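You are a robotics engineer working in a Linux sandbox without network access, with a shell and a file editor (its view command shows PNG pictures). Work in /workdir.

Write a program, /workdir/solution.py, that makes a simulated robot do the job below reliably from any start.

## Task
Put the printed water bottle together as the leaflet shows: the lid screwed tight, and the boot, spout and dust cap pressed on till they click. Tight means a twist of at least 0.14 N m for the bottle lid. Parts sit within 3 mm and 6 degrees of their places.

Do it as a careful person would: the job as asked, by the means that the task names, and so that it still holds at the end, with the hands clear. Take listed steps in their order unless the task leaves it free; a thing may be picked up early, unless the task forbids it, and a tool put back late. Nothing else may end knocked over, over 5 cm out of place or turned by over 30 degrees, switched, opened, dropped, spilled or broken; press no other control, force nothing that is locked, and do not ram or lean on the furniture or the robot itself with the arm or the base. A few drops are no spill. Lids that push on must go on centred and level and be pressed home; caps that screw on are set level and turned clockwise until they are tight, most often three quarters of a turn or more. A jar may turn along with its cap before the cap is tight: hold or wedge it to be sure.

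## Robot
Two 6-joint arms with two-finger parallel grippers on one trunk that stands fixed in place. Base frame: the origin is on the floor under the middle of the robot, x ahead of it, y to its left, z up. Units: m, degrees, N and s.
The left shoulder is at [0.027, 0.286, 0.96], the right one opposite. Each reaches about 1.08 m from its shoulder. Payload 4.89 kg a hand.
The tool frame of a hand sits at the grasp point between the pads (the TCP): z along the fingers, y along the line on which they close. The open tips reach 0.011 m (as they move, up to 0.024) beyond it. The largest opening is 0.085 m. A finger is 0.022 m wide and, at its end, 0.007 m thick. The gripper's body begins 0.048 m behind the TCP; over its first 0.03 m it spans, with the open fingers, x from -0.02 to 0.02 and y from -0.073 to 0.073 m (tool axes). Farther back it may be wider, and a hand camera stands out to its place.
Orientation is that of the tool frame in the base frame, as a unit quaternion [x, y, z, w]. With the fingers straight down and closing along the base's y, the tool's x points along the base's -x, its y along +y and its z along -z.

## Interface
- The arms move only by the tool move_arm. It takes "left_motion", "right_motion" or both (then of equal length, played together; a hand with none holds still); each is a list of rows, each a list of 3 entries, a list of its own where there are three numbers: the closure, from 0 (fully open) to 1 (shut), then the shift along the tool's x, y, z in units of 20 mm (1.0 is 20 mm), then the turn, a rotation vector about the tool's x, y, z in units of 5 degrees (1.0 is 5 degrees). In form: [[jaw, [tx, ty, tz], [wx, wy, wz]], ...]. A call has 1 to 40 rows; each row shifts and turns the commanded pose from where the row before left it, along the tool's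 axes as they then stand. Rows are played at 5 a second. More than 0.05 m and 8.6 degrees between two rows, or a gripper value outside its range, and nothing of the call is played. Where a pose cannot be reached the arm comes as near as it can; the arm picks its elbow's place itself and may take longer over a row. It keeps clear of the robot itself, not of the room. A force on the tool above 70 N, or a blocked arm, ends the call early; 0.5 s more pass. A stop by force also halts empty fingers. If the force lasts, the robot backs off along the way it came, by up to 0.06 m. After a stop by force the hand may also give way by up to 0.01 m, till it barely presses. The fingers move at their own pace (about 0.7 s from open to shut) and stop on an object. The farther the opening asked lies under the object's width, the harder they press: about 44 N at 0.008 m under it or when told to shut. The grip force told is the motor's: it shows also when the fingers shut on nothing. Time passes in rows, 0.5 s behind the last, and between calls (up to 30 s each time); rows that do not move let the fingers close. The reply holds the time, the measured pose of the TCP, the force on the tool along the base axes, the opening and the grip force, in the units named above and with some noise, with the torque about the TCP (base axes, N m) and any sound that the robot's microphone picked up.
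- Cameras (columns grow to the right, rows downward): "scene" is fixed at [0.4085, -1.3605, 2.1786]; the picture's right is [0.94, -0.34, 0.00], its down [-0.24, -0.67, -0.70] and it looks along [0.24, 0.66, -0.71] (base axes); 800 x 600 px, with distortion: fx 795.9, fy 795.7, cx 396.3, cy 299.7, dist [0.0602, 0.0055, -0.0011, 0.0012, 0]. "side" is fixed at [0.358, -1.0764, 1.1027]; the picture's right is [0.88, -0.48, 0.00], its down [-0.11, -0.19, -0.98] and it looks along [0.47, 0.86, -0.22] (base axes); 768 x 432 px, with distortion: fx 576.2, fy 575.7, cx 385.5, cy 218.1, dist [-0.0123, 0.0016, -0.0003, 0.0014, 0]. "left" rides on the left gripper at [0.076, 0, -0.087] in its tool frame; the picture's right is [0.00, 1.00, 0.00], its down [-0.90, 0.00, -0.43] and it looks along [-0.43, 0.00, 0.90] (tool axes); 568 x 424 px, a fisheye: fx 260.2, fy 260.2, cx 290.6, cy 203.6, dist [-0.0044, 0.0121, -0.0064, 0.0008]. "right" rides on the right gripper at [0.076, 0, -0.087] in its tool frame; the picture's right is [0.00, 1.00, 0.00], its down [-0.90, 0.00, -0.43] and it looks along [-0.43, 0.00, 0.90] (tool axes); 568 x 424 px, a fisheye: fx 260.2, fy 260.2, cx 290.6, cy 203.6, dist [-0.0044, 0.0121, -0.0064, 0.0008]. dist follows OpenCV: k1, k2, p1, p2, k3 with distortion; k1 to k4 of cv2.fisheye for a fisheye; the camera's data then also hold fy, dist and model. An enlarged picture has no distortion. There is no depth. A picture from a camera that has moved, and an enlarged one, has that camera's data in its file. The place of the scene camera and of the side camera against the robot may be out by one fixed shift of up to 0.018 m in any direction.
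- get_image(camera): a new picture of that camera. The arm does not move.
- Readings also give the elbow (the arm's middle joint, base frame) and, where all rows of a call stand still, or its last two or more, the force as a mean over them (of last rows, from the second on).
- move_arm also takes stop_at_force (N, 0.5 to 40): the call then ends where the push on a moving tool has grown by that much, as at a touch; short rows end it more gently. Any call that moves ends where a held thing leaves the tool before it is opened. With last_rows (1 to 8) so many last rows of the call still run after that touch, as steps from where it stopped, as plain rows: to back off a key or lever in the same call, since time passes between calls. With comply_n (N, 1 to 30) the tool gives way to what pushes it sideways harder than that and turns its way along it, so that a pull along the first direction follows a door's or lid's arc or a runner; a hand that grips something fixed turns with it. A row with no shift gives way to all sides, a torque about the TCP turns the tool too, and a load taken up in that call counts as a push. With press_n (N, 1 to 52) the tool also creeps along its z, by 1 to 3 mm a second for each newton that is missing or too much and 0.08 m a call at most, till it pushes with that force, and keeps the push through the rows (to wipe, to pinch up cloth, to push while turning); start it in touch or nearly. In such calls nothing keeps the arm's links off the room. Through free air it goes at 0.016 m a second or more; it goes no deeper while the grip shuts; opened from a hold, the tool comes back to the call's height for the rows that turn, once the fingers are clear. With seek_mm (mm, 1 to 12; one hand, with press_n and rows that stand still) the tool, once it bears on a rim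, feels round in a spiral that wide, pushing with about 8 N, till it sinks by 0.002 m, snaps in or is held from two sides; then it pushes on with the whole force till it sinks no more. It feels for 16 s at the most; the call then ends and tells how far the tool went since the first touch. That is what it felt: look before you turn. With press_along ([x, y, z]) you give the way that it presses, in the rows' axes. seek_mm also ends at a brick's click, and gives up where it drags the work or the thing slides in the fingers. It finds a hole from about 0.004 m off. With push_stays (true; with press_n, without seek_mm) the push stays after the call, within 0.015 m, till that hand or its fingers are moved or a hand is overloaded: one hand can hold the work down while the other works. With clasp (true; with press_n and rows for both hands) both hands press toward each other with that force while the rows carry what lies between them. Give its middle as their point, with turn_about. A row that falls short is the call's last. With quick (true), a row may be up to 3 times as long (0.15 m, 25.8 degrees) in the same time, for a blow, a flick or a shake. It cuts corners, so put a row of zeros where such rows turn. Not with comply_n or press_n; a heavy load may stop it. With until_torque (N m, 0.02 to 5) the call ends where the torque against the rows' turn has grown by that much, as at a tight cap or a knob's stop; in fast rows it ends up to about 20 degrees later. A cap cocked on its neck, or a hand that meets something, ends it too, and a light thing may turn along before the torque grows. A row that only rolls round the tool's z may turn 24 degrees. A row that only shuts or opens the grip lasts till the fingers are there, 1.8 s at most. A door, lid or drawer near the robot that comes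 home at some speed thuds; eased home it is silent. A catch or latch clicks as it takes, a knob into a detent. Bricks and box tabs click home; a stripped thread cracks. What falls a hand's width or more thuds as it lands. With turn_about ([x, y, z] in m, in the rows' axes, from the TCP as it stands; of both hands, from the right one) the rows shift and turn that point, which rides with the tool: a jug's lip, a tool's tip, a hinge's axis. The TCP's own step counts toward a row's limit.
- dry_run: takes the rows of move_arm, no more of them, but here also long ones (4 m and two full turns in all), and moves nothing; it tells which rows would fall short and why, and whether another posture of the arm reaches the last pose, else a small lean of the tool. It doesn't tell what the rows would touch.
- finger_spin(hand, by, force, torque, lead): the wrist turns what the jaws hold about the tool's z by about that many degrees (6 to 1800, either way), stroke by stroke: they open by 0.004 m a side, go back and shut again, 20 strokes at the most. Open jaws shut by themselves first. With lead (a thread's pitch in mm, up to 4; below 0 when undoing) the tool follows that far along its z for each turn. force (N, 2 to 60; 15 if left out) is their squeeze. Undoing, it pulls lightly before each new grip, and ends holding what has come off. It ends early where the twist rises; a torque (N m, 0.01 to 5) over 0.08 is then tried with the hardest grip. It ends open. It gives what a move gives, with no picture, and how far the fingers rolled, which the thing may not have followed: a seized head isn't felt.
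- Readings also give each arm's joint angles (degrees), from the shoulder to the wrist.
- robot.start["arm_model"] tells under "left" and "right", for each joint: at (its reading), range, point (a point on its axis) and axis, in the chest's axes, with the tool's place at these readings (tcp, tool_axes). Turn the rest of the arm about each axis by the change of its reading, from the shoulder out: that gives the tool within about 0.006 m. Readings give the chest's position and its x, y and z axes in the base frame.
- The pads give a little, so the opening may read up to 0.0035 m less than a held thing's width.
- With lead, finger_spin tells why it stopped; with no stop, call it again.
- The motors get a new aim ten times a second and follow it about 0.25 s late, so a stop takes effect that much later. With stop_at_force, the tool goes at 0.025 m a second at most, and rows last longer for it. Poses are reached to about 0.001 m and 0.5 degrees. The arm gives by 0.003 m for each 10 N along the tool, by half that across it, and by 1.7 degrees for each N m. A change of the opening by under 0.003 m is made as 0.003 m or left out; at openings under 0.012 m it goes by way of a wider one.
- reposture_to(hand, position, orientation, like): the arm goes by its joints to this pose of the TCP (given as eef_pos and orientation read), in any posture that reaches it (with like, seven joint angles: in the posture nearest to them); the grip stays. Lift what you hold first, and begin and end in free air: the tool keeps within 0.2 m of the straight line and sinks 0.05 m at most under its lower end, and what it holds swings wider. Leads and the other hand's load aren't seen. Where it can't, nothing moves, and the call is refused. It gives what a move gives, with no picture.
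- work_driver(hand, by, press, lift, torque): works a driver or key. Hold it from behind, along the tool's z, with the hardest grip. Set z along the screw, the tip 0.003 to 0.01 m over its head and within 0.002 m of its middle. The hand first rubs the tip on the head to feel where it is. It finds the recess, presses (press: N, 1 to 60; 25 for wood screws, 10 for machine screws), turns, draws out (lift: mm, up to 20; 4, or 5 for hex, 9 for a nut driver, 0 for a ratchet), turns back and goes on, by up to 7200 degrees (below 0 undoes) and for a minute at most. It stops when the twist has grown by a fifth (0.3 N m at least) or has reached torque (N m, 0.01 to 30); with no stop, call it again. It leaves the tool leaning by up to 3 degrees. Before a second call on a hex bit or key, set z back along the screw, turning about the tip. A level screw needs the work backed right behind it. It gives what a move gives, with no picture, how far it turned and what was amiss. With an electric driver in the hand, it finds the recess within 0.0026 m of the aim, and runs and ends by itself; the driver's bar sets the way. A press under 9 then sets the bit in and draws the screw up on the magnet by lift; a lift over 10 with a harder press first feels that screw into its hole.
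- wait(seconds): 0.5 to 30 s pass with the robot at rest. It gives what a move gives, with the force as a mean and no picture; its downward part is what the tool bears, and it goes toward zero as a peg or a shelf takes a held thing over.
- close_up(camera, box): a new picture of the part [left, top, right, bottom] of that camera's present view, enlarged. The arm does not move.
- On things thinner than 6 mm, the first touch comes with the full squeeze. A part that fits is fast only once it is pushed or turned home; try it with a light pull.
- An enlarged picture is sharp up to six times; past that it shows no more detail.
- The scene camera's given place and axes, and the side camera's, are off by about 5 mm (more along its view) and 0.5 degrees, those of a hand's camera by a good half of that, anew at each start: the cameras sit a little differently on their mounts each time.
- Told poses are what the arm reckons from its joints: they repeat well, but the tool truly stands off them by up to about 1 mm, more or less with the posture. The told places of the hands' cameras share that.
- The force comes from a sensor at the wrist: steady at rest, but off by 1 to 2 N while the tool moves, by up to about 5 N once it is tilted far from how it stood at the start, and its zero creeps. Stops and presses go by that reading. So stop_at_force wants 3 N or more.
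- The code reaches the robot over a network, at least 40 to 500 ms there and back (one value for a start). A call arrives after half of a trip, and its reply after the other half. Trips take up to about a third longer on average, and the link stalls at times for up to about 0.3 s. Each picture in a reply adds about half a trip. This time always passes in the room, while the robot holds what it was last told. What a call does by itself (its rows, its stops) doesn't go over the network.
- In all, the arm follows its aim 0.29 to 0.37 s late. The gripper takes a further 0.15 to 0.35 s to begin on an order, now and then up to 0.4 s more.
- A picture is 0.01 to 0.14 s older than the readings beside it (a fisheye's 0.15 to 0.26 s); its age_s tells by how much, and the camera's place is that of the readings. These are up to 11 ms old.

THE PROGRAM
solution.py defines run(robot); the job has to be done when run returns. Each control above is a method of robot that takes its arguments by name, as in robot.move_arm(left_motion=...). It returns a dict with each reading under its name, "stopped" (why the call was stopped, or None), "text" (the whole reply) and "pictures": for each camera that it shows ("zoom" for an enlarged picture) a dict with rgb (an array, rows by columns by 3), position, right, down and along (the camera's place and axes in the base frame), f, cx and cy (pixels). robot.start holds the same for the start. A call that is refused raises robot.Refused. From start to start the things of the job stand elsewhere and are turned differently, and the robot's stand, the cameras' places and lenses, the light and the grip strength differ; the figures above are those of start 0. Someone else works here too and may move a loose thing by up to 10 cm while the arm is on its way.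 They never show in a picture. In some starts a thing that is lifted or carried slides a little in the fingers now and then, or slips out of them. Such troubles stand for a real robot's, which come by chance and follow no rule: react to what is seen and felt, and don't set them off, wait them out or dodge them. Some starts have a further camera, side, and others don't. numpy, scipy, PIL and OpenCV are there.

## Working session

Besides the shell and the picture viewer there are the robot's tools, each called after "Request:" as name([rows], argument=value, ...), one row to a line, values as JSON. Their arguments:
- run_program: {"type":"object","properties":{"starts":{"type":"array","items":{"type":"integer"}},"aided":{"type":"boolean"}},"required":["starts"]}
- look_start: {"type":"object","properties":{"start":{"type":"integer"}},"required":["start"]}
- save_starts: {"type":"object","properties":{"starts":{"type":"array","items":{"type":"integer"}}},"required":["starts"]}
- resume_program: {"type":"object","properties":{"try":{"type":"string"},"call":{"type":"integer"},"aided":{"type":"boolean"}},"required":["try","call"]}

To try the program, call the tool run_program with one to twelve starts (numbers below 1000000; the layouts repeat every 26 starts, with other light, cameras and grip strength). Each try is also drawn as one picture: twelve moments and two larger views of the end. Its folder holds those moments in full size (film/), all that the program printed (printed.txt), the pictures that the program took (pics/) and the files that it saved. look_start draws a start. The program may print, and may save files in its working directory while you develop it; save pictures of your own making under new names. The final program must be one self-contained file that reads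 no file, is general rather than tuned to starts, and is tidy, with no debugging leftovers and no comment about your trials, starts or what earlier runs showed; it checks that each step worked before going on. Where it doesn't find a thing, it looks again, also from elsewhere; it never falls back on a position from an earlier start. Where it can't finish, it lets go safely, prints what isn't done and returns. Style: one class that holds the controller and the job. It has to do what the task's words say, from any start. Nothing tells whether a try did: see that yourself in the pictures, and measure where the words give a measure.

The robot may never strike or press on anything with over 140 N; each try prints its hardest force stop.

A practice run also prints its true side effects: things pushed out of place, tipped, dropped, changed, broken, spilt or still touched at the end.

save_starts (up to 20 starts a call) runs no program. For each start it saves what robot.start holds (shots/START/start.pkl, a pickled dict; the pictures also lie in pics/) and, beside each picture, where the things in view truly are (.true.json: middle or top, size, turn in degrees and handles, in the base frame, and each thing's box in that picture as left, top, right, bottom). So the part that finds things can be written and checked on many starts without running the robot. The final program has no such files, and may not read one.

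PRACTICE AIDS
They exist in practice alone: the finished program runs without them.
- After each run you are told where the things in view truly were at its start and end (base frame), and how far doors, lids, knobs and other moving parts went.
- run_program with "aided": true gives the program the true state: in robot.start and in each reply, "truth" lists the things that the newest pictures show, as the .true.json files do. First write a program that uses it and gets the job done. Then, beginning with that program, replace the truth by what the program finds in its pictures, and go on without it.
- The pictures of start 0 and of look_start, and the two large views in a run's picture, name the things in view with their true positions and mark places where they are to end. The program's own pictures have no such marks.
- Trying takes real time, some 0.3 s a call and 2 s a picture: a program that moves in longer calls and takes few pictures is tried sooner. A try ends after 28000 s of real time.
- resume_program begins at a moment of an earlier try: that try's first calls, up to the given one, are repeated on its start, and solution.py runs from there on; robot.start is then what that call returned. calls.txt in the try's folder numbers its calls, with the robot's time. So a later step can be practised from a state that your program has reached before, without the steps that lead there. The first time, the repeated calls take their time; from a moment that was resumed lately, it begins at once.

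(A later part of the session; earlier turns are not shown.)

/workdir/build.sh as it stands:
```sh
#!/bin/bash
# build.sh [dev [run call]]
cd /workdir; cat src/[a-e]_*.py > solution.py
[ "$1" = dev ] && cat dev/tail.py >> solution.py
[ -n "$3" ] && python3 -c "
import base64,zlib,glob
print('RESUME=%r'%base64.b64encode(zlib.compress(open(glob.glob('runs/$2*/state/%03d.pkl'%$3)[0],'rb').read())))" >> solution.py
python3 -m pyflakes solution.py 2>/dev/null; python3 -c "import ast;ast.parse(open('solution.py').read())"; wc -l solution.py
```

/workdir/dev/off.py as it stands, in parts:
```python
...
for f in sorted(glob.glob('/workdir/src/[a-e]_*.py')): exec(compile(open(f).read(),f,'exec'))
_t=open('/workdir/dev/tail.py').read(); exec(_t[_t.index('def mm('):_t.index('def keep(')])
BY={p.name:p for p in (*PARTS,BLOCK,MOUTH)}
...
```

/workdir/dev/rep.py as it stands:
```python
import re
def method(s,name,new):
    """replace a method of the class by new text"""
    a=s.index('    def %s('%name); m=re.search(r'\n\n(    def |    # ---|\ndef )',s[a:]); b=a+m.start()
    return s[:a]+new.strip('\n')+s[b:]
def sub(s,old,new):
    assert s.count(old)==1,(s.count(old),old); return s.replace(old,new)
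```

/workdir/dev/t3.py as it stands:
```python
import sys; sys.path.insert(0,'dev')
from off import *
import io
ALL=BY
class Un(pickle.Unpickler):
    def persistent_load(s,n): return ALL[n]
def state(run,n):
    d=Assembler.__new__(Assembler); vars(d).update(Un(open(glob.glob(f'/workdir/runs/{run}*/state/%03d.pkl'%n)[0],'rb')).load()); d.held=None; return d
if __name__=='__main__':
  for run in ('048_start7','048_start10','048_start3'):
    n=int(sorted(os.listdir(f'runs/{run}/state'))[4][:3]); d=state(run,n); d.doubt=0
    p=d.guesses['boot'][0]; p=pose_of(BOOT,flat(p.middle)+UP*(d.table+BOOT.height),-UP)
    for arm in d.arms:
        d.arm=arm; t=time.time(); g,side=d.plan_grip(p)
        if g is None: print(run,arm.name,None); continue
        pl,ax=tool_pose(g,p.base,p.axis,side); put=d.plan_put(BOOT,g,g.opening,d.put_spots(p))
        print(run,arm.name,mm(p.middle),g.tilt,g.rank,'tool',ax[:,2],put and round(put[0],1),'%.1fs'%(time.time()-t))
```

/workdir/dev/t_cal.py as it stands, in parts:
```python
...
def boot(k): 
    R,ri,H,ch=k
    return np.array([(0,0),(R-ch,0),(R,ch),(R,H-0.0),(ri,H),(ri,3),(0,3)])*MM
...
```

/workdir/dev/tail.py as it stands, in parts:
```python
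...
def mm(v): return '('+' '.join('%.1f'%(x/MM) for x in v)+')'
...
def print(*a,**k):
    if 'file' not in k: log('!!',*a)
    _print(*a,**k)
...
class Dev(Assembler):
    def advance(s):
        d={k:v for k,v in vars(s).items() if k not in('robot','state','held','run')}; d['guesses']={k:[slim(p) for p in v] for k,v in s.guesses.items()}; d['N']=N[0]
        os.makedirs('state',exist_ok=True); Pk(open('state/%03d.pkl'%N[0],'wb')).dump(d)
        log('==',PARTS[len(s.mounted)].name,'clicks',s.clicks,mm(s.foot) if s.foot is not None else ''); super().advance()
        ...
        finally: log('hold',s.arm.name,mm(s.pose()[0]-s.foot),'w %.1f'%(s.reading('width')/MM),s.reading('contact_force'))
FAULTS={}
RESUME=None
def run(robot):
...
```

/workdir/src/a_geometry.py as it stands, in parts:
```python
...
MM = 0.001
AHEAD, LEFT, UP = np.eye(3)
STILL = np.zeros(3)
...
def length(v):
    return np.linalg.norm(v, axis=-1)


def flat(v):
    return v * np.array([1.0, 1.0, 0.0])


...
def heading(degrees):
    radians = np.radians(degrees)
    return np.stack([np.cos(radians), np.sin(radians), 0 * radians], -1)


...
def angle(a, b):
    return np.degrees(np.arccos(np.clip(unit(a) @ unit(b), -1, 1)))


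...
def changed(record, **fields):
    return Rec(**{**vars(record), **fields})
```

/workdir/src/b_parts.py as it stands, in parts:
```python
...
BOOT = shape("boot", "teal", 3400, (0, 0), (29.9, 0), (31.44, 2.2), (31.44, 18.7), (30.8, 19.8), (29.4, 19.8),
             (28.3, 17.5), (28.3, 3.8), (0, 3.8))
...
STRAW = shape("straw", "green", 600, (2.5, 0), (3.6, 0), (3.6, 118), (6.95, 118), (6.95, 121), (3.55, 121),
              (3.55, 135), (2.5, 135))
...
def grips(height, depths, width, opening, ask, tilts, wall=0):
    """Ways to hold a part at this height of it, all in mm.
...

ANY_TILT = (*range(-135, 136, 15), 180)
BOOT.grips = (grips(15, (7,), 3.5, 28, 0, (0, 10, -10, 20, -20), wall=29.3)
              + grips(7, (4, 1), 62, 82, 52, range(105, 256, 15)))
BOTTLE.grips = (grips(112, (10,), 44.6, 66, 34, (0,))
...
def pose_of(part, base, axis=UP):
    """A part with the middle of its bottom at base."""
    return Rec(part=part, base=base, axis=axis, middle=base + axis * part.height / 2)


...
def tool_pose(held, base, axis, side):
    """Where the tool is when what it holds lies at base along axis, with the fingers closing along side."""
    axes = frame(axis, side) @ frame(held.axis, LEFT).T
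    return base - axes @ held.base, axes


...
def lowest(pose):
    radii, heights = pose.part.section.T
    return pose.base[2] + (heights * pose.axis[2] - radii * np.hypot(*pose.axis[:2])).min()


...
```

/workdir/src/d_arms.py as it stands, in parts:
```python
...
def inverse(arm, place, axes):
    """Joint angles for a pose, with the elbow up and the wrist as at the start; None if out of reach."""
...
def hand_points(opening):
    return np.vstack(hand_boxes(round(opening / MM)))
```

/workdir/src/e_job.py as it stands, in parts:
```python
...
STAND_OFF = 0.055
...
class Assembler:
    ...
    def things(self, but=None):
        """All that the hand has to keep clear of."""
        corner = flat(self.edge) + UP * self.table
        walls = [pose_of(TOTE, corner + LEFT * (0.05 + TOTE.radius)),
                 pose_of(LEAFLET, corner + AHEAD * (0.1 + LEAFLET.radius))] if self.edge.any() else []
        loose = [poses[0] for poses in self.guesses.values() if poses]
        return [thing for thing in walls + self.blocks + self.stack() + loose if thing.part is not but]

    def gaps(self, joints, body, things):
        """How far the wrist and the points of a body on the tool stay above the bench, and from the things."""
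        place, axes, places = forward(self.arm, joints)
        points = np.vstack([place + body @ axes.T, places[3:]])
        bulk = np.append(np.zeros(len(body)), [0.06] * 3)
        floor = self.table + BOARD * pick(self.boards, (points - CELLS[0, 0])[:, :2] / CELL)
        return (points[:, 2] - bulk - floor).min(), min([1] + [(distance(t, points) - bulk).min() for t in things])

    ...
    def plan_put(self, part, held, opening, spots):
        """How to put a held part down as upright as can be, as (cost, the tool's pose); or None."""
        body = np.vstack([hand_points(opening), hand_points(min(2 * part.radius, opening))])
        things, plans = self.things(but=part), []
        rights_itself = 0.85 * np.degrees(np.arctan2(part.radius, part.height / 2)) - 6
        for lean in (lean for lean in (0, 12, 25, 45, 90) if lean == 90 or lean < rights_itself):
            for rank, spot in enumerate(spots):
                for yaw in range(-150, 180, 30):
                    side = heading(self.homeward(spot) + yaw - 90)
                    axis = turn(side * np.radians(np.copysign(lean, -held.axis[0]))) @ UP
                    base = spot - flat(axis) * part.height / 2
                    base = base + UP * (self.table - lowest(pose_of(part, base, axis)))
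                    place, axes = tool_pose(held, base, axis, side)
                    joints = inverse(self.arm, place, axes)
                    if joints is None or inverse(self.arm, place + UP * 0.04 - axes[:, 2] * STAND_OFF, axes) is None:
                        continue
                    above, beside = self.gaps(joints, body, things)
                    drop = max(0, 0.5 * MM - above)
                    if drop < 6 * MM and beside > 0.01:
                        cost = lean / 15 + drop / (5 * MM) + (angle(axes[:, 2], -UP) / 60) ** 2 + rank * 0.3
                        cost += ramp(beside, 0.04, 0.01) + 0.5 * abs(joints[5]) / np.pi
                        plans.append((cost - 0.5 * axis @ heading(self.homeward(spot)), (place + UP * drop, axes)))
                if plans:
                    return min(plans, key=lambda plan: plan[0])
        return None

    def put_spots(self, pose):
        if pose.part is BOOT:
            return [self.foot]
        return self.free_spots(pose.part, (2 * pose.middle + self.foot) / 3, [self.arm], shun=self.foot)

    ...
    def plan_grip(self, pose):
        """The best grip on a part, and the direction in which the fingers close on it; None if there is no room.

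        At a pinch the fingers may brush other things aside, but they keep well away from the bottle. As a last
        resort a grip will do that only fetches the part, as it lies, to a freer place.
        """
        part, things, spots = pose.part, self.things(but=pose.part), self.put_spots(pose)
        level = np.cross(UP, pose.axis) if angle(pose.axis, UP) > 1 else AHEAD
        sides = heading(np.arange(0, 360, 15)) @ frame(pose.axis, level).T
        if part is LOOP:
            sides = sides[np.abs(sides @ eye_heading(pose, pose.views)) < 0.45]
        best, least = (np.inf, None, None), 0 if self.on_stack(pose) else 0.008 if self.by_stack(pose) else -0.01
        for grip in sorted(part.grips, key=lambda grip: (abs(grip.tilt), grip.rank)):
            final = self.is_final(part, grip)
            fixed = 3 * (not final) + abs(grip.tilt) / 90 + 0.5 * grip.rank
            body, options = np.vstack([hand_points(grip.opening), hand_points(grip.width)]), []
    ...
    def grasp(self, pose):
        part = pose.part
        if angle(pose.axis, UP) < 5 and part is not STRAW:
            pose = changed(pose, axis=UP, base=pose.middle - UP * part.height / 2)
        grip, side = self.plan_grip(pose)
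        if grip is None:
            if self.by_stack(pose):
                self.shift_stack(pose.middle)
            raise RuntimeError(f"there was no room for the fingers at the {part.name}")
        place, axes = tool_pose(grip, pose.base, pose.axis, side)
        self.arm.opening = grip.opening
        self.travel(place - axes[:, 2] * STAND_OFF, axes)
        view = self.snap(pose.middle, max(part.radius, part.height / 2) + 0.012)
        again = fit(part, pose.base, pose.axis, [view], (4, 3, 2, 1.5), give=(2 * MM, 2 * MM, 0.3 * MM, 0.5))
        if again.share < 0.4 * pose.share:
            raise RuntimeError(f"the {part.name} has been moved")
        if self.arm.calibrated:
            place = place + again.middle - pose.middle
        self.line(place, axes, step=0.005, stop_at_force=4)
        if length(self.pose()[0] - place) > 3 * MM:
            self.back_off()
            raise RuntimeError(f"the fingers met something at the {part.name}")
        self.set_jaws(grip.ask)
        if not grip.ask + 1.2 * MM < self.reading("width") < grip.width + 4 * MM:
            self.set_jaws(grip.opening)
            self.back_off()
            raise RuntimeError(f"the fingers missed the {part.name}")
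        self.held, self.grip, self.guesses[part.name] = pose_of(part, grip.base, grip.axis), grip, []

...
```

```bash
cd /workdir && cat > dev/t4.py <<'E'
import sys; sys.path.insert(0,'dev')
from t3 import *
for run in ('048_start7','048_start3'):
    n=int(sorted(os.listdir(f'runs/{run}/state'))[4][:3]); d=state(run,n); d.doubt=0; d.arm=d.arms[1]
    p=d.guesses['boot'][0]; p=pose_of(BOOT,flat(p.middle)+UP*(d.table+BOOT.height),-UP); things=d.things(but=BOOT)
    for g in BOOT.grips:
        if g.tilt<100: continue
        body=np.vstack([hand_points(g.opening),hand_points(g.width)]); out=[]
        for side in heading(np.arange(0,360,15)):
            pl,ax=tool_pose(g,p.base,p.axis,side); low=(body@ax[2]).min()+pl[2]-lowest(p)
            way=[inverse(d.arm,pl+s,ax) for s in (STILL,-ax[:,2]*.025,-ax[:,2]*STAND_OFF,UP*STAND_OFF)]
            if all(j is not None for j in way): out.append(np.min([d.gaps(j,body,things) for j in way[:3]],0))
        put=d.plan_put(BOOT,g,g.opening,d.put_spots(p))
        print(run,g.tilt,g.rank,'low %.1f'%(low/MM),len(out),mm(max(out,key=min)) if out else '',put and round(put[0],1))
E
python3 dev/t4.py
```

```text
048_start7 105 0 low -62.4 6 (-69.3 -44.8) 4.7
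048_start7 105 1 low -61.6 6 (-68.4 -45.3) 4.7
048_start7 120 0 low -32.5 6 (-32.5 16.2) 6.4
048_start7 120 1 low -31.0 6 (-31.0 16.6) 6.3
048_start7 135 0 low 0.5 8 (0.5 39.8) 6.7
048_start7 135 1 low 2.6 8 (2.7 39.6) 6.7
048_start7 150 0 low 3.8 6 (3.9 43.0) 7.8
048_start7 150 1 low 6.4 6 (6.5 42.6) 7.8
048_start7 165 0 low 6.1 0  None
048_start7 165 1 low 9.0 0  None
048_start7 180 0 low 8.8 0  None
048_start7 180 1 low 11.8 0  None
048_start7 195 0 low 6.1 0  None
048_start7 195 1 low 9.0 0  None
048_start7 210 0 low 3.8 5 (3.9 41.7) None
048_start7 210 1 low 6.4 5 (6.5 42.5) None
048_start7 225 0 low 2.2 7 (2.3 33.2) 6.8
048_start7 225 1 low 4.3 7 (4.4 34.0) 6.8
048_start7 240 0 low 1.3 5 (-0.4 13.6) 6.5
048_start7 240 1 low 2.8 5 (1.1 14.0) 6.5
048_start7 255 0 low -6.7 3 (-69.3 -44.8) 6.0
048_start7 255 1 low -5.9 3 (-68.5 -45.3) 6.0
048_start3 105 0 low -62.4 6 (-70.4 -9.3) 4.7
048_start3 105 1 low -61.6 6 (-69.6 -9.8) 4.7
048_start3 120 0 low -32.5 6 (-32.5 14.6) 6.1
048_start3 120 1 low -31.0 6 (-31.0 15.6) 6.1
048_start3 135 0 low 0.5 12 (0.5 16.1) 6.7
048_start3 135 1 low 2.6 12 (2.6 13.7) 6.7
048_start3 150 0 low 3.8 12 (3.8 25.1) 7.8
048_start3 150 1 low 6.4 12 (6.4 26.1) 7.8
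048_start3 165 0 low 6.1 12 (6.1 32.7) None
048_start3 165 1 low 9.0 12 (9.0 34.0) None
048_start3 180 0 low 8.8 23 (8.8 29.0) None
048_start3 180 1 low 11.8 23 (11.8 29.1) None
048_start3 195 0 low 6.1 11 (6.1 38.8) None
048_start3 195 1 low 9.0 11 (9.0 38.6) None
048_start3 210 0 low 3.8 11 (3.9 30.0) None
048_start3 210 1 low 6.4 11 (6.5 30.5) None
048_start3 225 0 low 2.2 11 (2.3 15.1) 6.8
048_start3 225 1 low 4.3 11 (4.5 16.7) 6.8
048_start3 240 0 low 1.3 5 (1.4 1.2) 6.3
048_start3 240 1 low 2.8 5 (2.9 2.1) 6.3
048_start3 255 0 low -6.7 3 (-68.9 -9.2) 6.0
048_start3 255 1 low -5.9 3 (-68.0 -9.6) 6.0
```

```bash
cd /workdir && cat > /tmp/ed.py <<'E'
import sys; sys.path.insert(0,'dev')
from rep import *
f='src/e_job.py'; s=open(f).read()
s=sub(s,"level = np.cross(UP, pose.axis) if angle(pose.axis, UP) > 1 else AHEAD","level = np.cross(UP, pose.axis) if length(flat(pose.axis)) > 0.02 else AHEAD")
s=sub(s,'''        if angle(pose.axis, UP) < 5 and part is not STRAW:
            pose = changed(pose, axis=UP, base=pose.middle - UP * part.height / 2)
''','''        plumb = UP * np.copysign(1, pose.axis[2])
        if angle(pose.axis, plumb) < 5 and part is not STRAW:
            pose = changed(pose, axis=plumb, base=pose.middle - plumb * part.height / 2)
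''')
s=sub(s,"(0, 12, 25, 45, 90)","(0, 12, 25, 45, 55, 90)")
open(f,'w').write(s)
f='src/b_parts.py'; s=open(f).read()
s=sub(s,"ANY_TILT = (*range(-135, 136, 15), 180)","ANY_TILT = range(-165, 181, 15)")
s=sub(s,"range(105, 256, 15)))","(tilt for tilt in ANY_TILT if abs(tilt) > 30)))")
open(f,'w').write(s)
E
python3 /tmp/ed.py; python3 dev/t3.py
```

```text
048_start7 left (1001.1 -61.9 750.1) 135 1 tool [ 0.683 -0.183 -0.707] 6.8 0.5s
048_start7 right (1001.1 -61.9 750.1) 135 0 tool [ 0.683  0.183 -0.707] 6.7 0.8s
048_start10 left None
048_start10 right (1026.9 -98.0 750.7) 135 0 tool [ 0.683  0.183 -0.707] 6.7 0.7s
048_start3 left (892.4 -70.8 750.1) 135 0 tool [ 0.612 -0.354 -0.707] 6.7 1.0s
048_start3 right (892.4 -70.8 750.1) 135 0 tool [ 0.683  0.183 -0.707] 6.7 1.3s
```

```bash
cd /workdir && ./build.sh dev && echo "FAULTS={'boot':(85,110),'straw':(30,70),'carry loop':(80,110),'spout':(80,130),'dust cap':(80,120)}" >> solution.py
```

```text
1534 solution.py
```

Request:
run_program(starts=[10,3], aided=true)

```text
start 10: the program ran to its end; ended at 493 s after 197 calls; force stops 0; side effects: none; picture: runs/049_start10/film.png
truly, at the start (base frame, m): bottle boot middle [0.901, -0.104, 0.75], turned 31.0 degrees; carry loop middle [0.84, 0.106, 0.76], turned -90.0 degrees; sealing ring middle [0.841, 0.296, 0.758], turned -90.0 degrees; drinking straw middle [0.864, -0.375, 0.815], turned -93.0 degrees; printed bottle middle [0.791, 0.214, 0.774], turned -90.0 degrees; bottle lid middle [0.864, -0.277, 0.761], turned -140.0 degrees; drinking spout middle [0.93, -0.452, 0.755], turned -69.0 degrees; dust cap middle [0.832, -0.53, 0.768], turned 58.0 degrees; small yellow t-shirt middle [0.747, 0.508, 0.775], its own corners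 (two of the hem, then the upper outer ends) [[0.669, 0.501, 0.745], [0.741, 0.511, 0.745], [0.798, 0.407, 0.745], [0.693, 0.583, 0.745]], the middle of its top edge [0.832, 0.483, 0.749], 21% lying open; bottle parts board middle [0.84, 0.194, 0.748], turned -90.0 degrees; shirt tote middle [0.852, 0.495, 0.77], turned -90.0 degrees
truly, at the end (base frame, m): 
the boot slipped out of the fingers; trying again
the fingers missed the boot; trying again
the boot has been moved; trying again
the fingers missed the boot; trying again
there was no room for the fingers at the boot; trying again
there was no room for the fingers at the boot; trying again
there was no room for the fingers at the boot; trying again
there was no room for the fingers at the boot; trying again
there was no room for the fingers at the boot; trying again
the fingers missed the boot; trying again
the fingers missed the boot; trying again
there was no room for the fingers at the boot; trying again
there was no room for the fingers at the boot; trying again
there was no room for the fingers at the boot; trying again
there was no room for the fingers at the boot; trying again
the fingers missed the boot; trying again
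there was no room for the fingers at the boot; trying again
there was no room for the fingers at the boot; trying again
there was no room for the fingers at the boot; trying again
the fingers missed the boot; trying again
there was no room for the fingers at the boot; trying again
there was no room for the fingers at the boot; trying again
the fingers missed the boot; trying again
Not done: boot, bottle, carry loop, sealing ring, lid, straw, spout, dust cap; the boot doesn't get to its place.

start 3: the program ran to its end; ended at 1245 s after 540 calls; force stops 0; side effects: none; picture: runs/049_start3/film.png
truly, at the start (base frame, m): bottle boot middle [0.866, -0.005, 0.75], turned 32.0 degrees; carry loop middle [0.887, 0.219, 0.76], turned -91.0 degrees; sealing ring middle [0.892, 0.409, 0.758], turned -91.0 degrees; drinking straw middle [0.863, -0.273, 0.815], turned -87.0 degrees; printed bottle middle [0.856, 0.333, 0.776], turned 19.0 degrees; bottle lid middle [0.897, -0.194, 0.761], turned 142.0 degrees; drinking spout middle [0.88, -0.32, 0.763], turned -47.0 degrees; dust cap middle [0.904, -0.395, 0.769], turned 48.0 degrees; small yellow t-shirt middle [0.747, 0.608, 0.775], its own corners (two of the hem, then the upper outer ends) [[0.669, 0.601, 0.745], [0.741, 0.611, 0.745], [0.798, 0.507, 0.745], [0.693, 0.683, 0.745]], the middle of its top edge [0.832, 0.583, 0.749], 21% lying open; bottle parts board middle [0.889, 0.307, 0.748], turned -91.0 degrees
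truly, at the end (base frame, m): bottle boot middle [0.746, -0.003, 0.75], turned 149.0 degrees; carry loop middle [0.759, -0.005, 0.848], turned -10.0 degrees; sealing ring middle [0.746, -0.003, 0.854], turned -167.0 degrees; drinking straw middle [0.746, -0.003, 0.833], turned 75.0 degrees; printed bottle middle [0.747, -0.003, 0.806], turned 149.0 degrees; bottle lid middle [0.747, -0.003, 0.87], turned 125.0 degrees; drinking spout middle [0.747, -0.003, 0.893], turned 52.0 degrees; dust cap middle [0.747, -0.003, 0.895], turned -173.0 degrees; small yellow t-shirt middle [0.747, 0.608, 0.775], its own corners (two of the hem, then the upper outer ends) [[0.669, 0.601, 0.745], [0.741, 0.611, 0.745], [0.798, 0.507, 0.745], [0.693, 0.683, 0.745]], the middle of its top edge [0.832, 0.583, 0.749], 21% lying open
the boot slipped out of the fingers; trying again
the carry loop slipped out of the fingers; trying again
the straw slipped out of the fingers; trying again
the spout slipped out of the fingers; trying again
the dust cap slipped out of the fingers; trying again
The bottle is put together.
```

```bash
cd /workdir && for s in 10 3; do echo "# $s"; grep -v "==" runs/049_start$s/log.txt | sed -n '/FAULT/,$p' | cut -c6-130 | head -24; done
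```

```text
# 10
c36 FAULT boot lean 73 (800.9 -157.7 839.7)
c36 carry 36 rows  0.3s 35 31 28 29 29 29 32 30 31 30 40 58
c39 !! the boot slipped out of the fingers; trying again
c40    .  (836.4 -157.8 948.2) F [-0.1, 0.1, -0.3] w 85.2  thud
c43 look boot right NONE 2 (835.2 -157.2 752.8) share 0.00 err(-186.8 -95.2 2.8) tilt 0.0/180 
c48 look boot right OK 2 (1021.6 -60.6 752.7) share 0.96 err(-0.4 1.4 2.7) tilt 178.4/180 
c48 grip tilt 135 rank 0 tool 45 q6 11 gaps (2.4 38.0)
c53    .  (1011.2 -60.5 765.3) F [-1.1, 0.8, 1.3] w 53.2 stopped in row 1 (right hand): the held thing left the tool; the com
c55 stand-off share 0.93 err(-4.1 1.3 2.0) tilt 179.7/180 w 82.8
c55 !! the fingers missed the boot; trying again
c59 look boot right OK 2 (1023.8 -60.9 752.9) share 0.97 err(-0.2 2.1 2.9) tilt 178.4/180 
c59 grip tilt 135 rank 0 tool 45 q6 11 gaps (2.6 38.1)
c62 stand-off share 0.00 err(-19.7 -54.9 2.9) tilt 180.0/180 w 82.8
c62 !! the boot has been moved; trying again
c66 recentre
c70 look boot right OK 2 (1041.8 -4.5 753.5) share 0.95 err(-1.2 1.5 3.5) tilt 178.0/180 
c70 grip tilt 135 rank 0 tool 45 q6 -12 gaps (3.2 36.3)
c77 stand-off share 0.80 err(-3.7 -1.4 2.6) tilt 179.3/180 w 82.8
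c77 !! the fingers missed the boot; trying again
c82 look boot left OK 2 (1045.4 -3.6 749.7) share 0.95 err(1.4 2.4 -0.3) tilt 178.8/180 
c82 !! there was no room for the fingers at the boot; trying again
c86 look boot left OK 2 (1045.4 -4.0 749.5) share 0.96 err(1.4 2.0 -0.5) tilt 179.0/180 
c86 !! there was no room for the fingers at the boot; trying again
c90 look boot left OK 2 (1045.6 -3.9 749.4) share 0.96 err(1.6 2.1 -0.6) tilt 179.0/180 
# 3
c36 FAULT boot lean 75 (699.2 -170.8 840.4)
c36 carry 51 rows  0.6s 31 29 32 29 26 28 29 30 47 60 43 39 55
c40 !! the boot slipped out of the fingers; trying again
c41    .  (733.0 -174.2 947.2) F [-0.2, 0.4, -0.5] w 85.1  thud
c44 look boot right NONE 2 (731.6 -173.6 750.2) share 0.00 err(-198.4 -60.6 0.2) tilt 0.0/180 
c49 look boot right OK 2 (930.3 -112.7 752.8) share 0.87 err(0.3 0.3 2.8) tilt 177.8/180 
c49 grip tilt 135 rank 0 tool 45 q6 79 gaps (3.0 23.9)
c54 stand-off share 0.95 err(-2.2 1.4 2.5) tilt 179.9/180 w 53.8
c55 put_down
c55 carry 36 rows  0.4s 34 35 30 29 28 27 25 29 32 30 32 33
c58    .  (754.2 -13.4 782.6) F [-0.5, 3.0, -0.3] w 53.8 stopped in row 9 (right hand): the force on the tool changed by as m
c64 recentre
c68 look boot right OK 2 (759.4 -40.8 752.6) share 0.99 err(0.4 1.2 2.6) tilt 0.2/0 
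c68 grip tilt 0 rank 0 tool 0 q6 21 gaps (10.8 114.4)
c73 stand-off share 0.96 err(0.2 -3.6 2.6) tilt 0.1/0 w 3.2
c74 put_down
c74 carry 13 rows  0.1s 25 25 25 25 25 25 25 25 25 25 25 25 25
c76    .  (732.8 23.6 775.0) F [-0.5, -0.1, 1.7] w 3.2 stopped in row 8 (right hand): the force on the tool changed by as muc
c82 look boot right OK 2 (747.8 -0.8 752.5) share 0.99 err(-0.2 1.2 2.5) tilt 0.2/0 vs seat (-0.2 1.3 2.3)
c98 calib right (0.5 2.5 2.0) [ 0.08  0.23 -0.11] (748.2 -0.9 740.3) share 0.99 err(0.2 1.1 0.2) tilt 0.0/0
c115 calib left (-0.6 2.7 1.2) [ 0.1  -0.12  0.42] (748.7 -1.8 740.3) share 0.92 err(0.7 0.2 0.2) tilt 0.0/0
c130 survey bottle 0.86/0.20; loop 0.65; ring 0.63/0.23; lid 0.50; straw 0.64/0.27; spout 0.95; cap 0.78/0.18;
c134 look straw right OK 2 (863.8 -272.3 815.3) share 0.91 err(0.8 0.7 0.3) tilt 0.6/0 
c139 look bottle left OK 2 (856.8 332.4 776.3) share 0.89 err(0.8 -0.6 0.3) tilt 90.9/90 
```

```bash
cd /workdir && ls runs/049_start10/state | head -8 | tr '\n' ' '; python3 - <<'E'
import sys; sys.path.insert(0,'/workdir/dev')
from rep import *
f='/workdir/dev/tail.py'; s=open(f).read()
s=sub(s,"    def advance(s):\n","    def advance(s):\n        if len(s.mounted)>=STOP or N[0]>MOST: raise LookupError('dev stop')\n")
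s=sub(s,"FAULTS={}\n","FAULTS={}; STOP=99; MOST=9999\n")
open(f,'w').write(s)
f='/workdir/src/b_parts.py'; s=open(f).read()
s=sub(s,"grips(7, (4, 1), 62, 82, 52,","grips(9, (4, 1), 62, 82, 46,")
open(f,'w').write(s)
E
./build.sh dev 049_start10 39 && echo "STOP=1; MOST=110" >> solution.py
```

```text
000.pkl 026.pkl 039.pkl 055.pkl 062.pkl 077.pkl 082.pkl 086.pkl 1536 solution.py
```

Request:
resume_program(try="049_start10", call=39, aided=true)

```text
start 10: the program ran to its end; ended at 203 s after 41 calls; force stops 0; side effects: none; picture: runs/050_start10/film.png
truly, at the start (base frame, m): bottle boot middle [0.901, -0.104, 0.75], turned 31.0 degrees; carry loop middle [0.84, 0.106, 0.76], turned -90.0 degrees; sealing ring middle [0.841, 0.296, 0.758], turned -90.0 degrees; drinking straw middle [0.864, -0.375, 0.815], turned -93.0 degrees; printed bottle middle [0.791, 0.214, 0.774], turned -90.0 degrees; bottle lid middle [0.864, -0.277, 0.761], turned -140.0 degrees; drinking spout middle [0.93, -0.452, 0.755], turned -69.0 degrees; dust cap middle [0.832, -0.53, 0.768], turned 58.0 degrees; small yellow t-shirt middle [0.747, 0.508, 0.775], its own corners (two of the hem, then the upper outer ends) [[0.669, 0.501, 0.745], [0.741, 0.511, 0.745], [0.798, 0.407, 0.745], [0.693, 0.583, 0.745]], the middle of its top edge [0.832, 0.483, 0.749], 21% lying open; bottle parts board middle [0.84, 0.194, 0.748], turned -90.0 degrees; shirt tote middle [0.852, 0.495, 0.77], turned -90.0 degrees
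truly, at the end (base frame, m): bottle boot middle [0.748, -0.01, 0.75], turned -175.0 degrees; carry loop middle [0.84, 0.106, 0.76], turned -90.0 degrees; sealing ring middle [0.841, 0.296, 0.758], turned -90.0 degrees; drinking straw middle [0.864, -0.375, 0.815], turned -93.0 degrees; printed bottle middle [0.791, 0.214, 0.774], turned -90.0 degrees; bottle lid middle [0.864, -0.277, 0.761], turned -140.0 degrees; drinking spout middle [0.93, -0.452, 0.755], turned -69.0 degrees; dust cap middle [0.832, -0.53, 0.768], turned 58.0 degrees; bottle parts board middle [0.84, 0.194, 0.748], turned -90.0 degrees; small yellow t-shirt middle [0.747, 0.508, 0.775], its own corners (two of the hem, then the upper outer ends) [[0.669, 0.501, 0.745], [0.741, 0.511, 0.745], [0.798, 0.407, 0.745], [0.693, 0.583, 0.745]], the middle of its top edge [0.832, 0.483, 0.749], 21% lying open; lid parts board middle [0.863, -0.399, 0.764], turned -93.0 degrees; water bottle leaflet middle [1.185, -0.07, 0.873], turned -106.0 degrees
Traceback (most recent call last):
  File "solution.py", line 1533, in run
    try: d.run()
         ~~~~~^^
  File "solution.py", line 1531, in <lambda>
    d.run=lambda:(d.assemble(),d.park(),print('done'))
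                  ~~~~~~~~~~^^
  File "solution.py", line 1369, in assemble
    self.advance()
    ~~~~~~~~~~~~^^
  File "solution.py", line 1451, in advance
    if len(s.mounted)>=STOP or N[0]>MOST: raise LookupError('dev stop')
                                          ^^^^^^^^^^^^^^^^^^^^^^^^^^^^^
LookupError: dev stop
```

```bash
cd /workdir && grep -v "==" runs/050_start10/log.txt | cut -c6-130 | head -40
```

```text
c41    .  (835.9 -157.6 948.3) F [0.3, 0.6, -0.3] w 85.2  thud
c44 look boot right NONE 2 (837.1 -158.7 747.8) share 0.00 err(-169.9 -98.7 -2.2) tilt 1.6/180 
c49 look boot right OK 2 (1006.3 -59.1 752.8) share 0.96 err(-0.7 0.9 2.8) tilt 178.4/180 
c49 grip tilt 135 rank 1 tool 45 q6 26 gaps (2.6 46.7)
c54 stand-off share 0.92 err(-5.2 0.5 2.1) tilt 179.7/180 w 48.4
c55 put_down
c55 carry 44 rows  0.5s 29 33 33 29 28 30 29 26 27 26 27 32 30 30 33
c59    .  (755.2 -22.2 786.5) F [-1.5, -0.9, 2.2] w 48.0 stopped in row 8 (right hand): the force on the tool changed by as m
c65 look boot right OK 2 (747.1 -9.2 772.1) share 0.98 err(0.1 0.8 1.1) tilt 90.1/90 vs seat (4.2 -7.7 31.2)
c65 grip tilt 45 rank 1 tool 45 q6 95 gaps (20.7 26.7)
c70 stand-off share 0.92 err(-3.9 3.2 1.4) tilt 90.2/90 w 48.4
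c71 put_down
c71 carry 38 rows  0.4s 34 31 32 32 31 29 27 28 30 30 29 32 34
c74    .  (754.3 -21.0 763.9) F [-1.5, -0.1, 1.1] w 48.4 stopped in row 9 (right hand): the force on the tool changed by as m
c80 look boot right OK 2 (747.7 -9.3 751.8) share 0.99 err(-0.3 0.7 1.8) tilt 0.3/0 vs seat (-0.3 0.7 1.0)
c80 !! Traceback (most recent call last):
e "solution.py", line 1533, in run
ry: d.run()
    ~~~~~^^
e "solution.py", line 1531, in <lambda>
.run=lambda:(d.assemble(),d.park(),print('done'))
             ~~~~~~~~~~^^
e "solution.py", line 1369, in assemble
elf.advance()
~~~~~~~~~~~^^
e "solution.py", line 1451, in advance
f len(s.mounted)>=STOP or N[0]>MOST: raise LookupError('dev stop')
                                     ^^^^^^^^^^^^^^^^^^^^^^^^^^^^^
pError: dev stop

c80 end clock 202.5
```

```bash
cd /workdir
./build.sh && awk 'length>120' solution.py | wc -l && python3 -m pyflakes solution.py; grep -n -i "trial\|debug\|truth\|open(\|pickle\|start [0-9]" solution.py; md5sum solution.py; cp solution.py old/final1.py
```

```text
1389 solution.py
0
c4dc7d9e91c311c2a15dc11c975b1d5a  solution.py
python3.13: No module named pyflakes
```

Request:
run_program(starts=[13,14,15,16,17,18])

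```text
start 13: the program ran to its end; ended at 991 s after 433 calls; force stops 0; side effects: none; picture: runs/051_start13/film.png
truly, at the start (base frame, m): bottle boot middle [0.899, -0.056, 0.75], turned 9.0 degrees; carry loop middle [0.858, 0.117, 0.76], turned -81.0 degrees; sealing ring middle [0.828, 0.305, 0.758], turned -81.0 degrees; drinking straw middle [0.871, -0.373, 0.815], turned -88.0 degrees; printed bottle middle [0.842, 0.218, 0.81], turned -81.0 degrees; bottle lid middle [0.838, -0.315, 0.761], turned -51.0 degrees; drinking spout middle [0.909, -0.413, 0.763], turned 96.0 degrees; dust cap middle [0.907, -0.531, 0.767], turned -33.0 degrees; lid parts board middle [0.872, -0.397, 0.764], turned -88.0 degrees; bottle parts board middle [0.844, 0.204, 0.748], turned -81.0 degrees; small yellow t-shirt middle [0.747, 0.508, 0.775], its own corners (two of the hem, then the upper outer ends) [[0.669, 0.501, 0.745], [0.741, 0.511, 0.745], [0.798, 0.407, 0.745], [0.693, 0.583, 0.745]], the middle of its top edge [0.832, 0.483, 0.749], 21% lying open
truly, at the end (base frame, m): bottle boot middle [0.747, -0.002, 0.75], turned 43.0 degrees; carry loop middle [0.759, -0.006, 0.848], turned -18.0 degrees; sealing ring middle [0.747, -0.002, 0.854], turned -141.0 degrees; drinking straw middle [0.748, -0.003, 0.833], turned -26.0 degrees; printed bottle middle [0.747, -0.002, 0.806], turned -134.0 degrees; bottle lid middle [0.747, -0.002, 0.87], turned 26.0 degrees; drinking spout middle [0.747, -0.002, 0.893], turned -157.0 degrees; dust cap middle [0.747, -0.002, 0.895], turned 83.0 degrees; small yellow t-shirt middle [0.747, 0.508, 0.775], its own corners (two of the hem, then the upper outer ends) [[0.669, 0.501, 0.745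], [0.741, 0.511, 0.745], [0.798, 0.407, 0.745], [0.693, 0.583, 0.745]], the middle of its top edge [0.832, 0.483, 0.749], 21% lying open
the fingers missed the boot; trying again
the sealing ring slipped out of the fingers; trying again
The bottle is put together.

start 14: the program ran to its end; ended at 1126 s after 480 calls; force stops 0; side effects: none; picture: runs/051_start14/film.png
truly, at the start (base frame, m): bottle boot middle [0.94, -0.163, 0.75], turned 9.0 degrees; carry loop middle [0.915, 0.057, 0.76], turned -90.0 degrees; sealing ring middle [0.916, 0.247, 0.758], turned -90.0 degrees; drinking straw middle [0.935, -0.427, 0.815], turned -89.0 degrees; printed bottle middle [0.894, 0.15, 0.776], turned -80.0 degrees; bottle lid middle [0.919, -0.336, 0.761], turned 74.0 degrees; drinking spout middle [0.905, -0.514, 0.763], turned -14.0 degrees; dust cap middle [0.92, -0.6, 0.767], turned -16.0 degrees
truly, at the end (base frame, m): bottle boot middle [0.749, -0.005, 0.75], turned 33.0 degrees; carry loop middle [0.747, -0.017, 0.848], turned -96.0 degrees; sealing ring middle [0.748, -0.005, 0.854], turned -157.0 degrees; drinking straw middle [0.749, -0.004, 0.833], turned -10.0 degrees; printed bottle middle [0.749, -0.005, 0.806], turned -30.0 degrees; bottle lid middle [0.749, -0.005, 0.87], turned 123.0 degrees; drinking spout middle [0.749, -0.005, 0.893], turned 53.0 degrees; dust cap middle [0.749, -0.005, 0.895], turned 135.0 degrees; small yellow t-shirt middle [0.796, 0.458, 0.775], its own corners (two of the hem, then the upper outer ends) [[0.719, 0.451, 0.745], [0.791, 0.461, 0.745], [0.847, 0.357, 0.745], [0.742, 0.533, 0.745]], the middle of its top edge [0.881, 0.434, 0.749], 21% lying open
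the bottle slid in the fingers; trying again
the carry loop slipped out of the fingers; trying again
The bottle is put together.

start 15: the program ran to its end; ended at 941 s after 386 calls; force stops 0; side effects: none; picture: runs/051_start15/film.png
truly, at the start (base frame, m): bottle boot middle [0.903, -0.091, 0.75], turned -19.0 degrees; carry loop middle [0.876, 0.107, 0.76], turned -81.0 degrees; sealing ring middle [0.847, 0.295, 0.758], turned -81.0 degrees; drinking straw middle [0.884, -0.386, 0.815], turned -90.0 degrees; printed bottle middle [0.861, 0.208, 0.81], turned -81.0 degrees; bottle lid middle [0.918, -0.294, 0.761], turned 37.0 degrees; drinking spout middle [0.81, -0.422, 0.752], turned 93.0 degrees; dust cap middle [0.834, -0.485, 0.768], turned 160.0 degrees; lid parts board middle [0.884, -0.41, 0.764], turned -90.0 degrees
truly, at the end (base frame, m): bottle boot middle [0.744, -0.001, 0.75], turned -2.0 degrees; carry loop middle [0.755, -0.006, 0.848], turned -24.0 degrees; sealing ring middle [0.743, 0.0, 0.854], turned -143.0 degrees; drinking straw middle [0.744, 0.0, 0.833], turned -43.0 degrees; printed bottle middle [0.744, -0.001, 0.806], turned -143.0 degrees; bottle lid middle [0.744, -0.001, 0.87], turned 48.0 degrees; drinking spout middle [0.744, -0.001, 0.893], turned 30.0 degrees; dust cap middle [0.744, -0.001, 0.895], turned -134.0 degrees; small yellow t-shirt middle [0.746, 0.508, 0.775], its own corners (two of the hem, then the upper outer ends) [[0.669, 0.501, 0.745], [0.741, 0.511, 0.745], [0.797, 0.407, 0.745], [0.692, 0.583, 0.745]], the middle of its top edge [0.831, 0.484, 0.749], 21% lying open
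The bottle is put together.

start 16: the program ran to its end; ended at 1004 s after 429 calls; force stops 0; side effects: none; picture: runs/051_start16/film.png
truly, at the start (base frame, m): bottle boot middle [0.908, -0.113, 0.75], turned 6.0 degrees; carry loop middle [0.887, 0.126, 0.76], turned -89.0 degrees; sealing ring middle [0.882, 0.316, 0.758], turned -89.0 degrees; drinking straw middle [0.878, -0.376, 0.815], turned -90.0 degrees; printed bottle middle [0.884, 0.228, 0.81], turned -89.0 degrees; bottle lid middle [0.839, -0.264, 0.758], turned 123.0 degrees; drinking spout middle [0.823, -0.446, 0.759], turned 71.0 degrees; dust cap middle [0.912, -0.523, 0.768], turned -22.0 degrees; lid parts board middle [0.878, -0.4, 0.764], turned -90.0 degrees; bottle parts board middle [0.885, 0.214, 0.748], turned -89.0 degrees
truly, at the end (base frame, m): bottle boot middle [0.752, -0.004, 0.75], turned 15.0 degrees; carry loop middle [0.763, -0.01, 0.848], turned -24.0 degrees; sealing ring middle [0.752, -0.004, 0.855], turned -170.0 degrees; drinking straw middle [0.752, -0.004, 0.834], turned -29.0 degrees; printed bottle middle [0.752, -0.004, 0.806], turned -160.0 degrees; bottle lid middle [0.752, -0.004, 0.871], turned 100.0 degrees; drinking spout middle [0.752, -0.004, 0.893], turned 133.0 degrees; dust cap middle [0.752, -0.004, 0.895], turned -32.0 degrees; small yellow t-shirt middle [0.747, 0.508, 0.775], its own corners (two of the hem, then the upper outer ends) [[0.669, 0.501, 0.745], [0.741, 0.511, 0.745], [0.798, 0.407, 0.745], [0.693, 0.583, 0.745]], the middle of its top edge [0.832, 0.483, 0.749], 21% lying open
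the sealing ring slipped out of the fingers; trying again
the lid has been moved; trying again
the dust cap slipped out of the fingers; trying again
The bottle is put together.

start 17: the program ran to its end; ended at 876 s after 377 calls; force stops 0; side effects: none; picture: runs/051_start17/film.png
truly, at the start (base frame, m): bottle boot middle [0.886, -0.066, 0.75], turned 3.0 degrees; carry loop middle [0.845, 0.121, 0.76], turned -84.0 degrees; sealing ring middle [0.826, 0.31, 0.758], turned -84.0 degrees; drinking straw middle [0.867, -0.376, 0.815], turned -94.0 degrees; printed bottle middle [0.822, 0.201, 0.776], turned -67.0 degrees; bottle lid middle [0.826, -0.261, 0.758], turned 45.0 degrees; drinking spout middle [0.797, -0.353, 0.752], turned -88.0 degrees; dust cap middle [0.871, -0.551, 0.766], turned -139.0 degrees; bottle parts board middle [0.836, 0.208, 0.748], turned -84.0 degrees; small yellow t-shirt middle [0.747, 0.508, 0.775], its own corners (two of the hem, then the upper outer ends) [[0.669, 0.501, 0.745], [0.741, 0.511, 0.745], [0.798, 0.407, 0.745], [0.693, 0.583, 0.745]], the middle of its top edge [0.832, 0.483, 0.749], 21% lying open; shirt tote middle [0.852, 0.495, 0.77], turned -90.0 degrees
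truly, at the end (base frame, m): bottle boot middle [0.746, 0.001, 0.75], turned 6.0 degrees; carry loop middle [0.757, -0.007, 0.848], turned -39.0 degrees; sealing ring middle [0.745, 0.0, 0.854], turned -156.0 degrees; drinking straw middle [0.746, 0.0, 0.833], turned -34.0 degrees; printed bottle middle [0.746, 0.001, 0.806], turned 175.0 degrees; bottle lid middle [0.746, 0.001, 0.87], turned 104.0 degrees; drinking spout middle [0.746, 0.001, 0.893], turned 134.0 degrees; dust cap middle [0.746, 0.001, 0.895], turned 17.0 degrees; small yellow t-shirt middle [0.747, 0.508, 0.775], its own corners (two of the hem, then the upper outer ends) [[0.669, 0.501, 0.745], [0.741, 0.511, 0.745], [0.798, 0.407, 0.745], [0.693, 0.583, 0.745]], the middle of its top edge [0.832, 0.483, 0.749], 21% lying open
The bottle is put together.

start 18: the program ran to its end; ended at 1067 s after 413 calls; force stops 0; side effects: none; picture: runs/051_start18/film.png
truly, at the start (base frame, m): bottle boot middle [0.861, -0.22, 0.75], turned 16.0 degrees; carry loop middle [0.86, 0.023, 0.76], turned -94.0 degrees; sealing ring middle [0.874, 0.212, 0.758], turned -94.0 degrees; drinking straw middle [0.867, -0.461, 0.815], turned -94.0 degrees; printed bottle middle [0.867, 0.124, 0.81], turned -94.0 degrees; bottle lid middle [0.919, -0.412, 0.76], turned -173.0 degrees; drinking spout middle [0.92, -0.487, 0.759], turned 9.0 degrees; dust cap middle [0.837, -0.575, 0.769], turned -81.0 degrees; small yellow t-shirt middle [0.747, 0.408, 0.775], its own corners (two of the hem, then the upper outer ends) [[0.669, 0.401, 0.745], [0.741, 0.411, 0.745], [0.797, 0.307, 0.745], [0.693, 0.483, 0.745]], the middle of its top edge [0.832, 0.383, 0.749], 21% lying open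; bottle parts board middle [0.866, 0.11, 0.748], turned -94.0 degrees
truly, at the end (base frame, m): bottle boot middle [0.723, -0.006, 0.75], turned 51.0 degrees; carry loop middle [0.735, -0.01, 0.848], turned -17.0 degrees; sealing ring middle [0.723, -0.006, 0.855], turned 172.0 degrees; drinking straw middle [0.724, -0.006, 0.834], turned -18.0 degrees; printed bottle middle [0.723, -0.006, 0.806], turned -136.0 degrees; bottle lid middle [0.723, -0.006, 0.871], turned 160.0 degrees; drinking spout middle [0.723, -0.006, 0.893], turned 126.0 degrees; dust cap middle [0.723, -0.006, 0.895], turned -5.0 degrees; small yellow t-shirt middle [0.747, 0.408, 0.775], its own corners (two of the hem, then the upper outer ends) [[0.669, 0.401, 0.745], [0.741, 0.411, 0.745], [0.797, 0.307, 0.745], [0.693, 0.483, 0.745]], the middle of its top edge [0.832, 0.383, 0.749], 21% lying open
the fingers missed the sealing ring; trying again
the fingers missed the sealing ring; trying again
the lid has been moved; trying again
The bottle is put together.
```

```bash
cd /workdir; ls runs/051_start13; grep -n "finger_spin" runs/051_start1*/calls.txt | cut -c1-260; tail -3 runs/051_start13/calls.txt | cut -c1-200
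```

```text
calls.txt
film
film.png
pics
printed.txt
solution.py
runs/051_start13/calls.txt:326:326 746.3 s finger_spin
runs/051_start14/calls.txt:338:338 809.6 s finger_spin
runs/051_start15/calls.txt:243:243 600.0 s finger_spin
runs/051_start16/calls.txt:294:294 683.8 s finger_spin
runs/051_start17/calls.txt:250:250 580.1 s finger_spin
runs/051_start18/calls.txt:291:291 753.7 s finger_spin
431 986.0 s move_arm
432 986.1 s close_up
433 991.3 s move_arm
```

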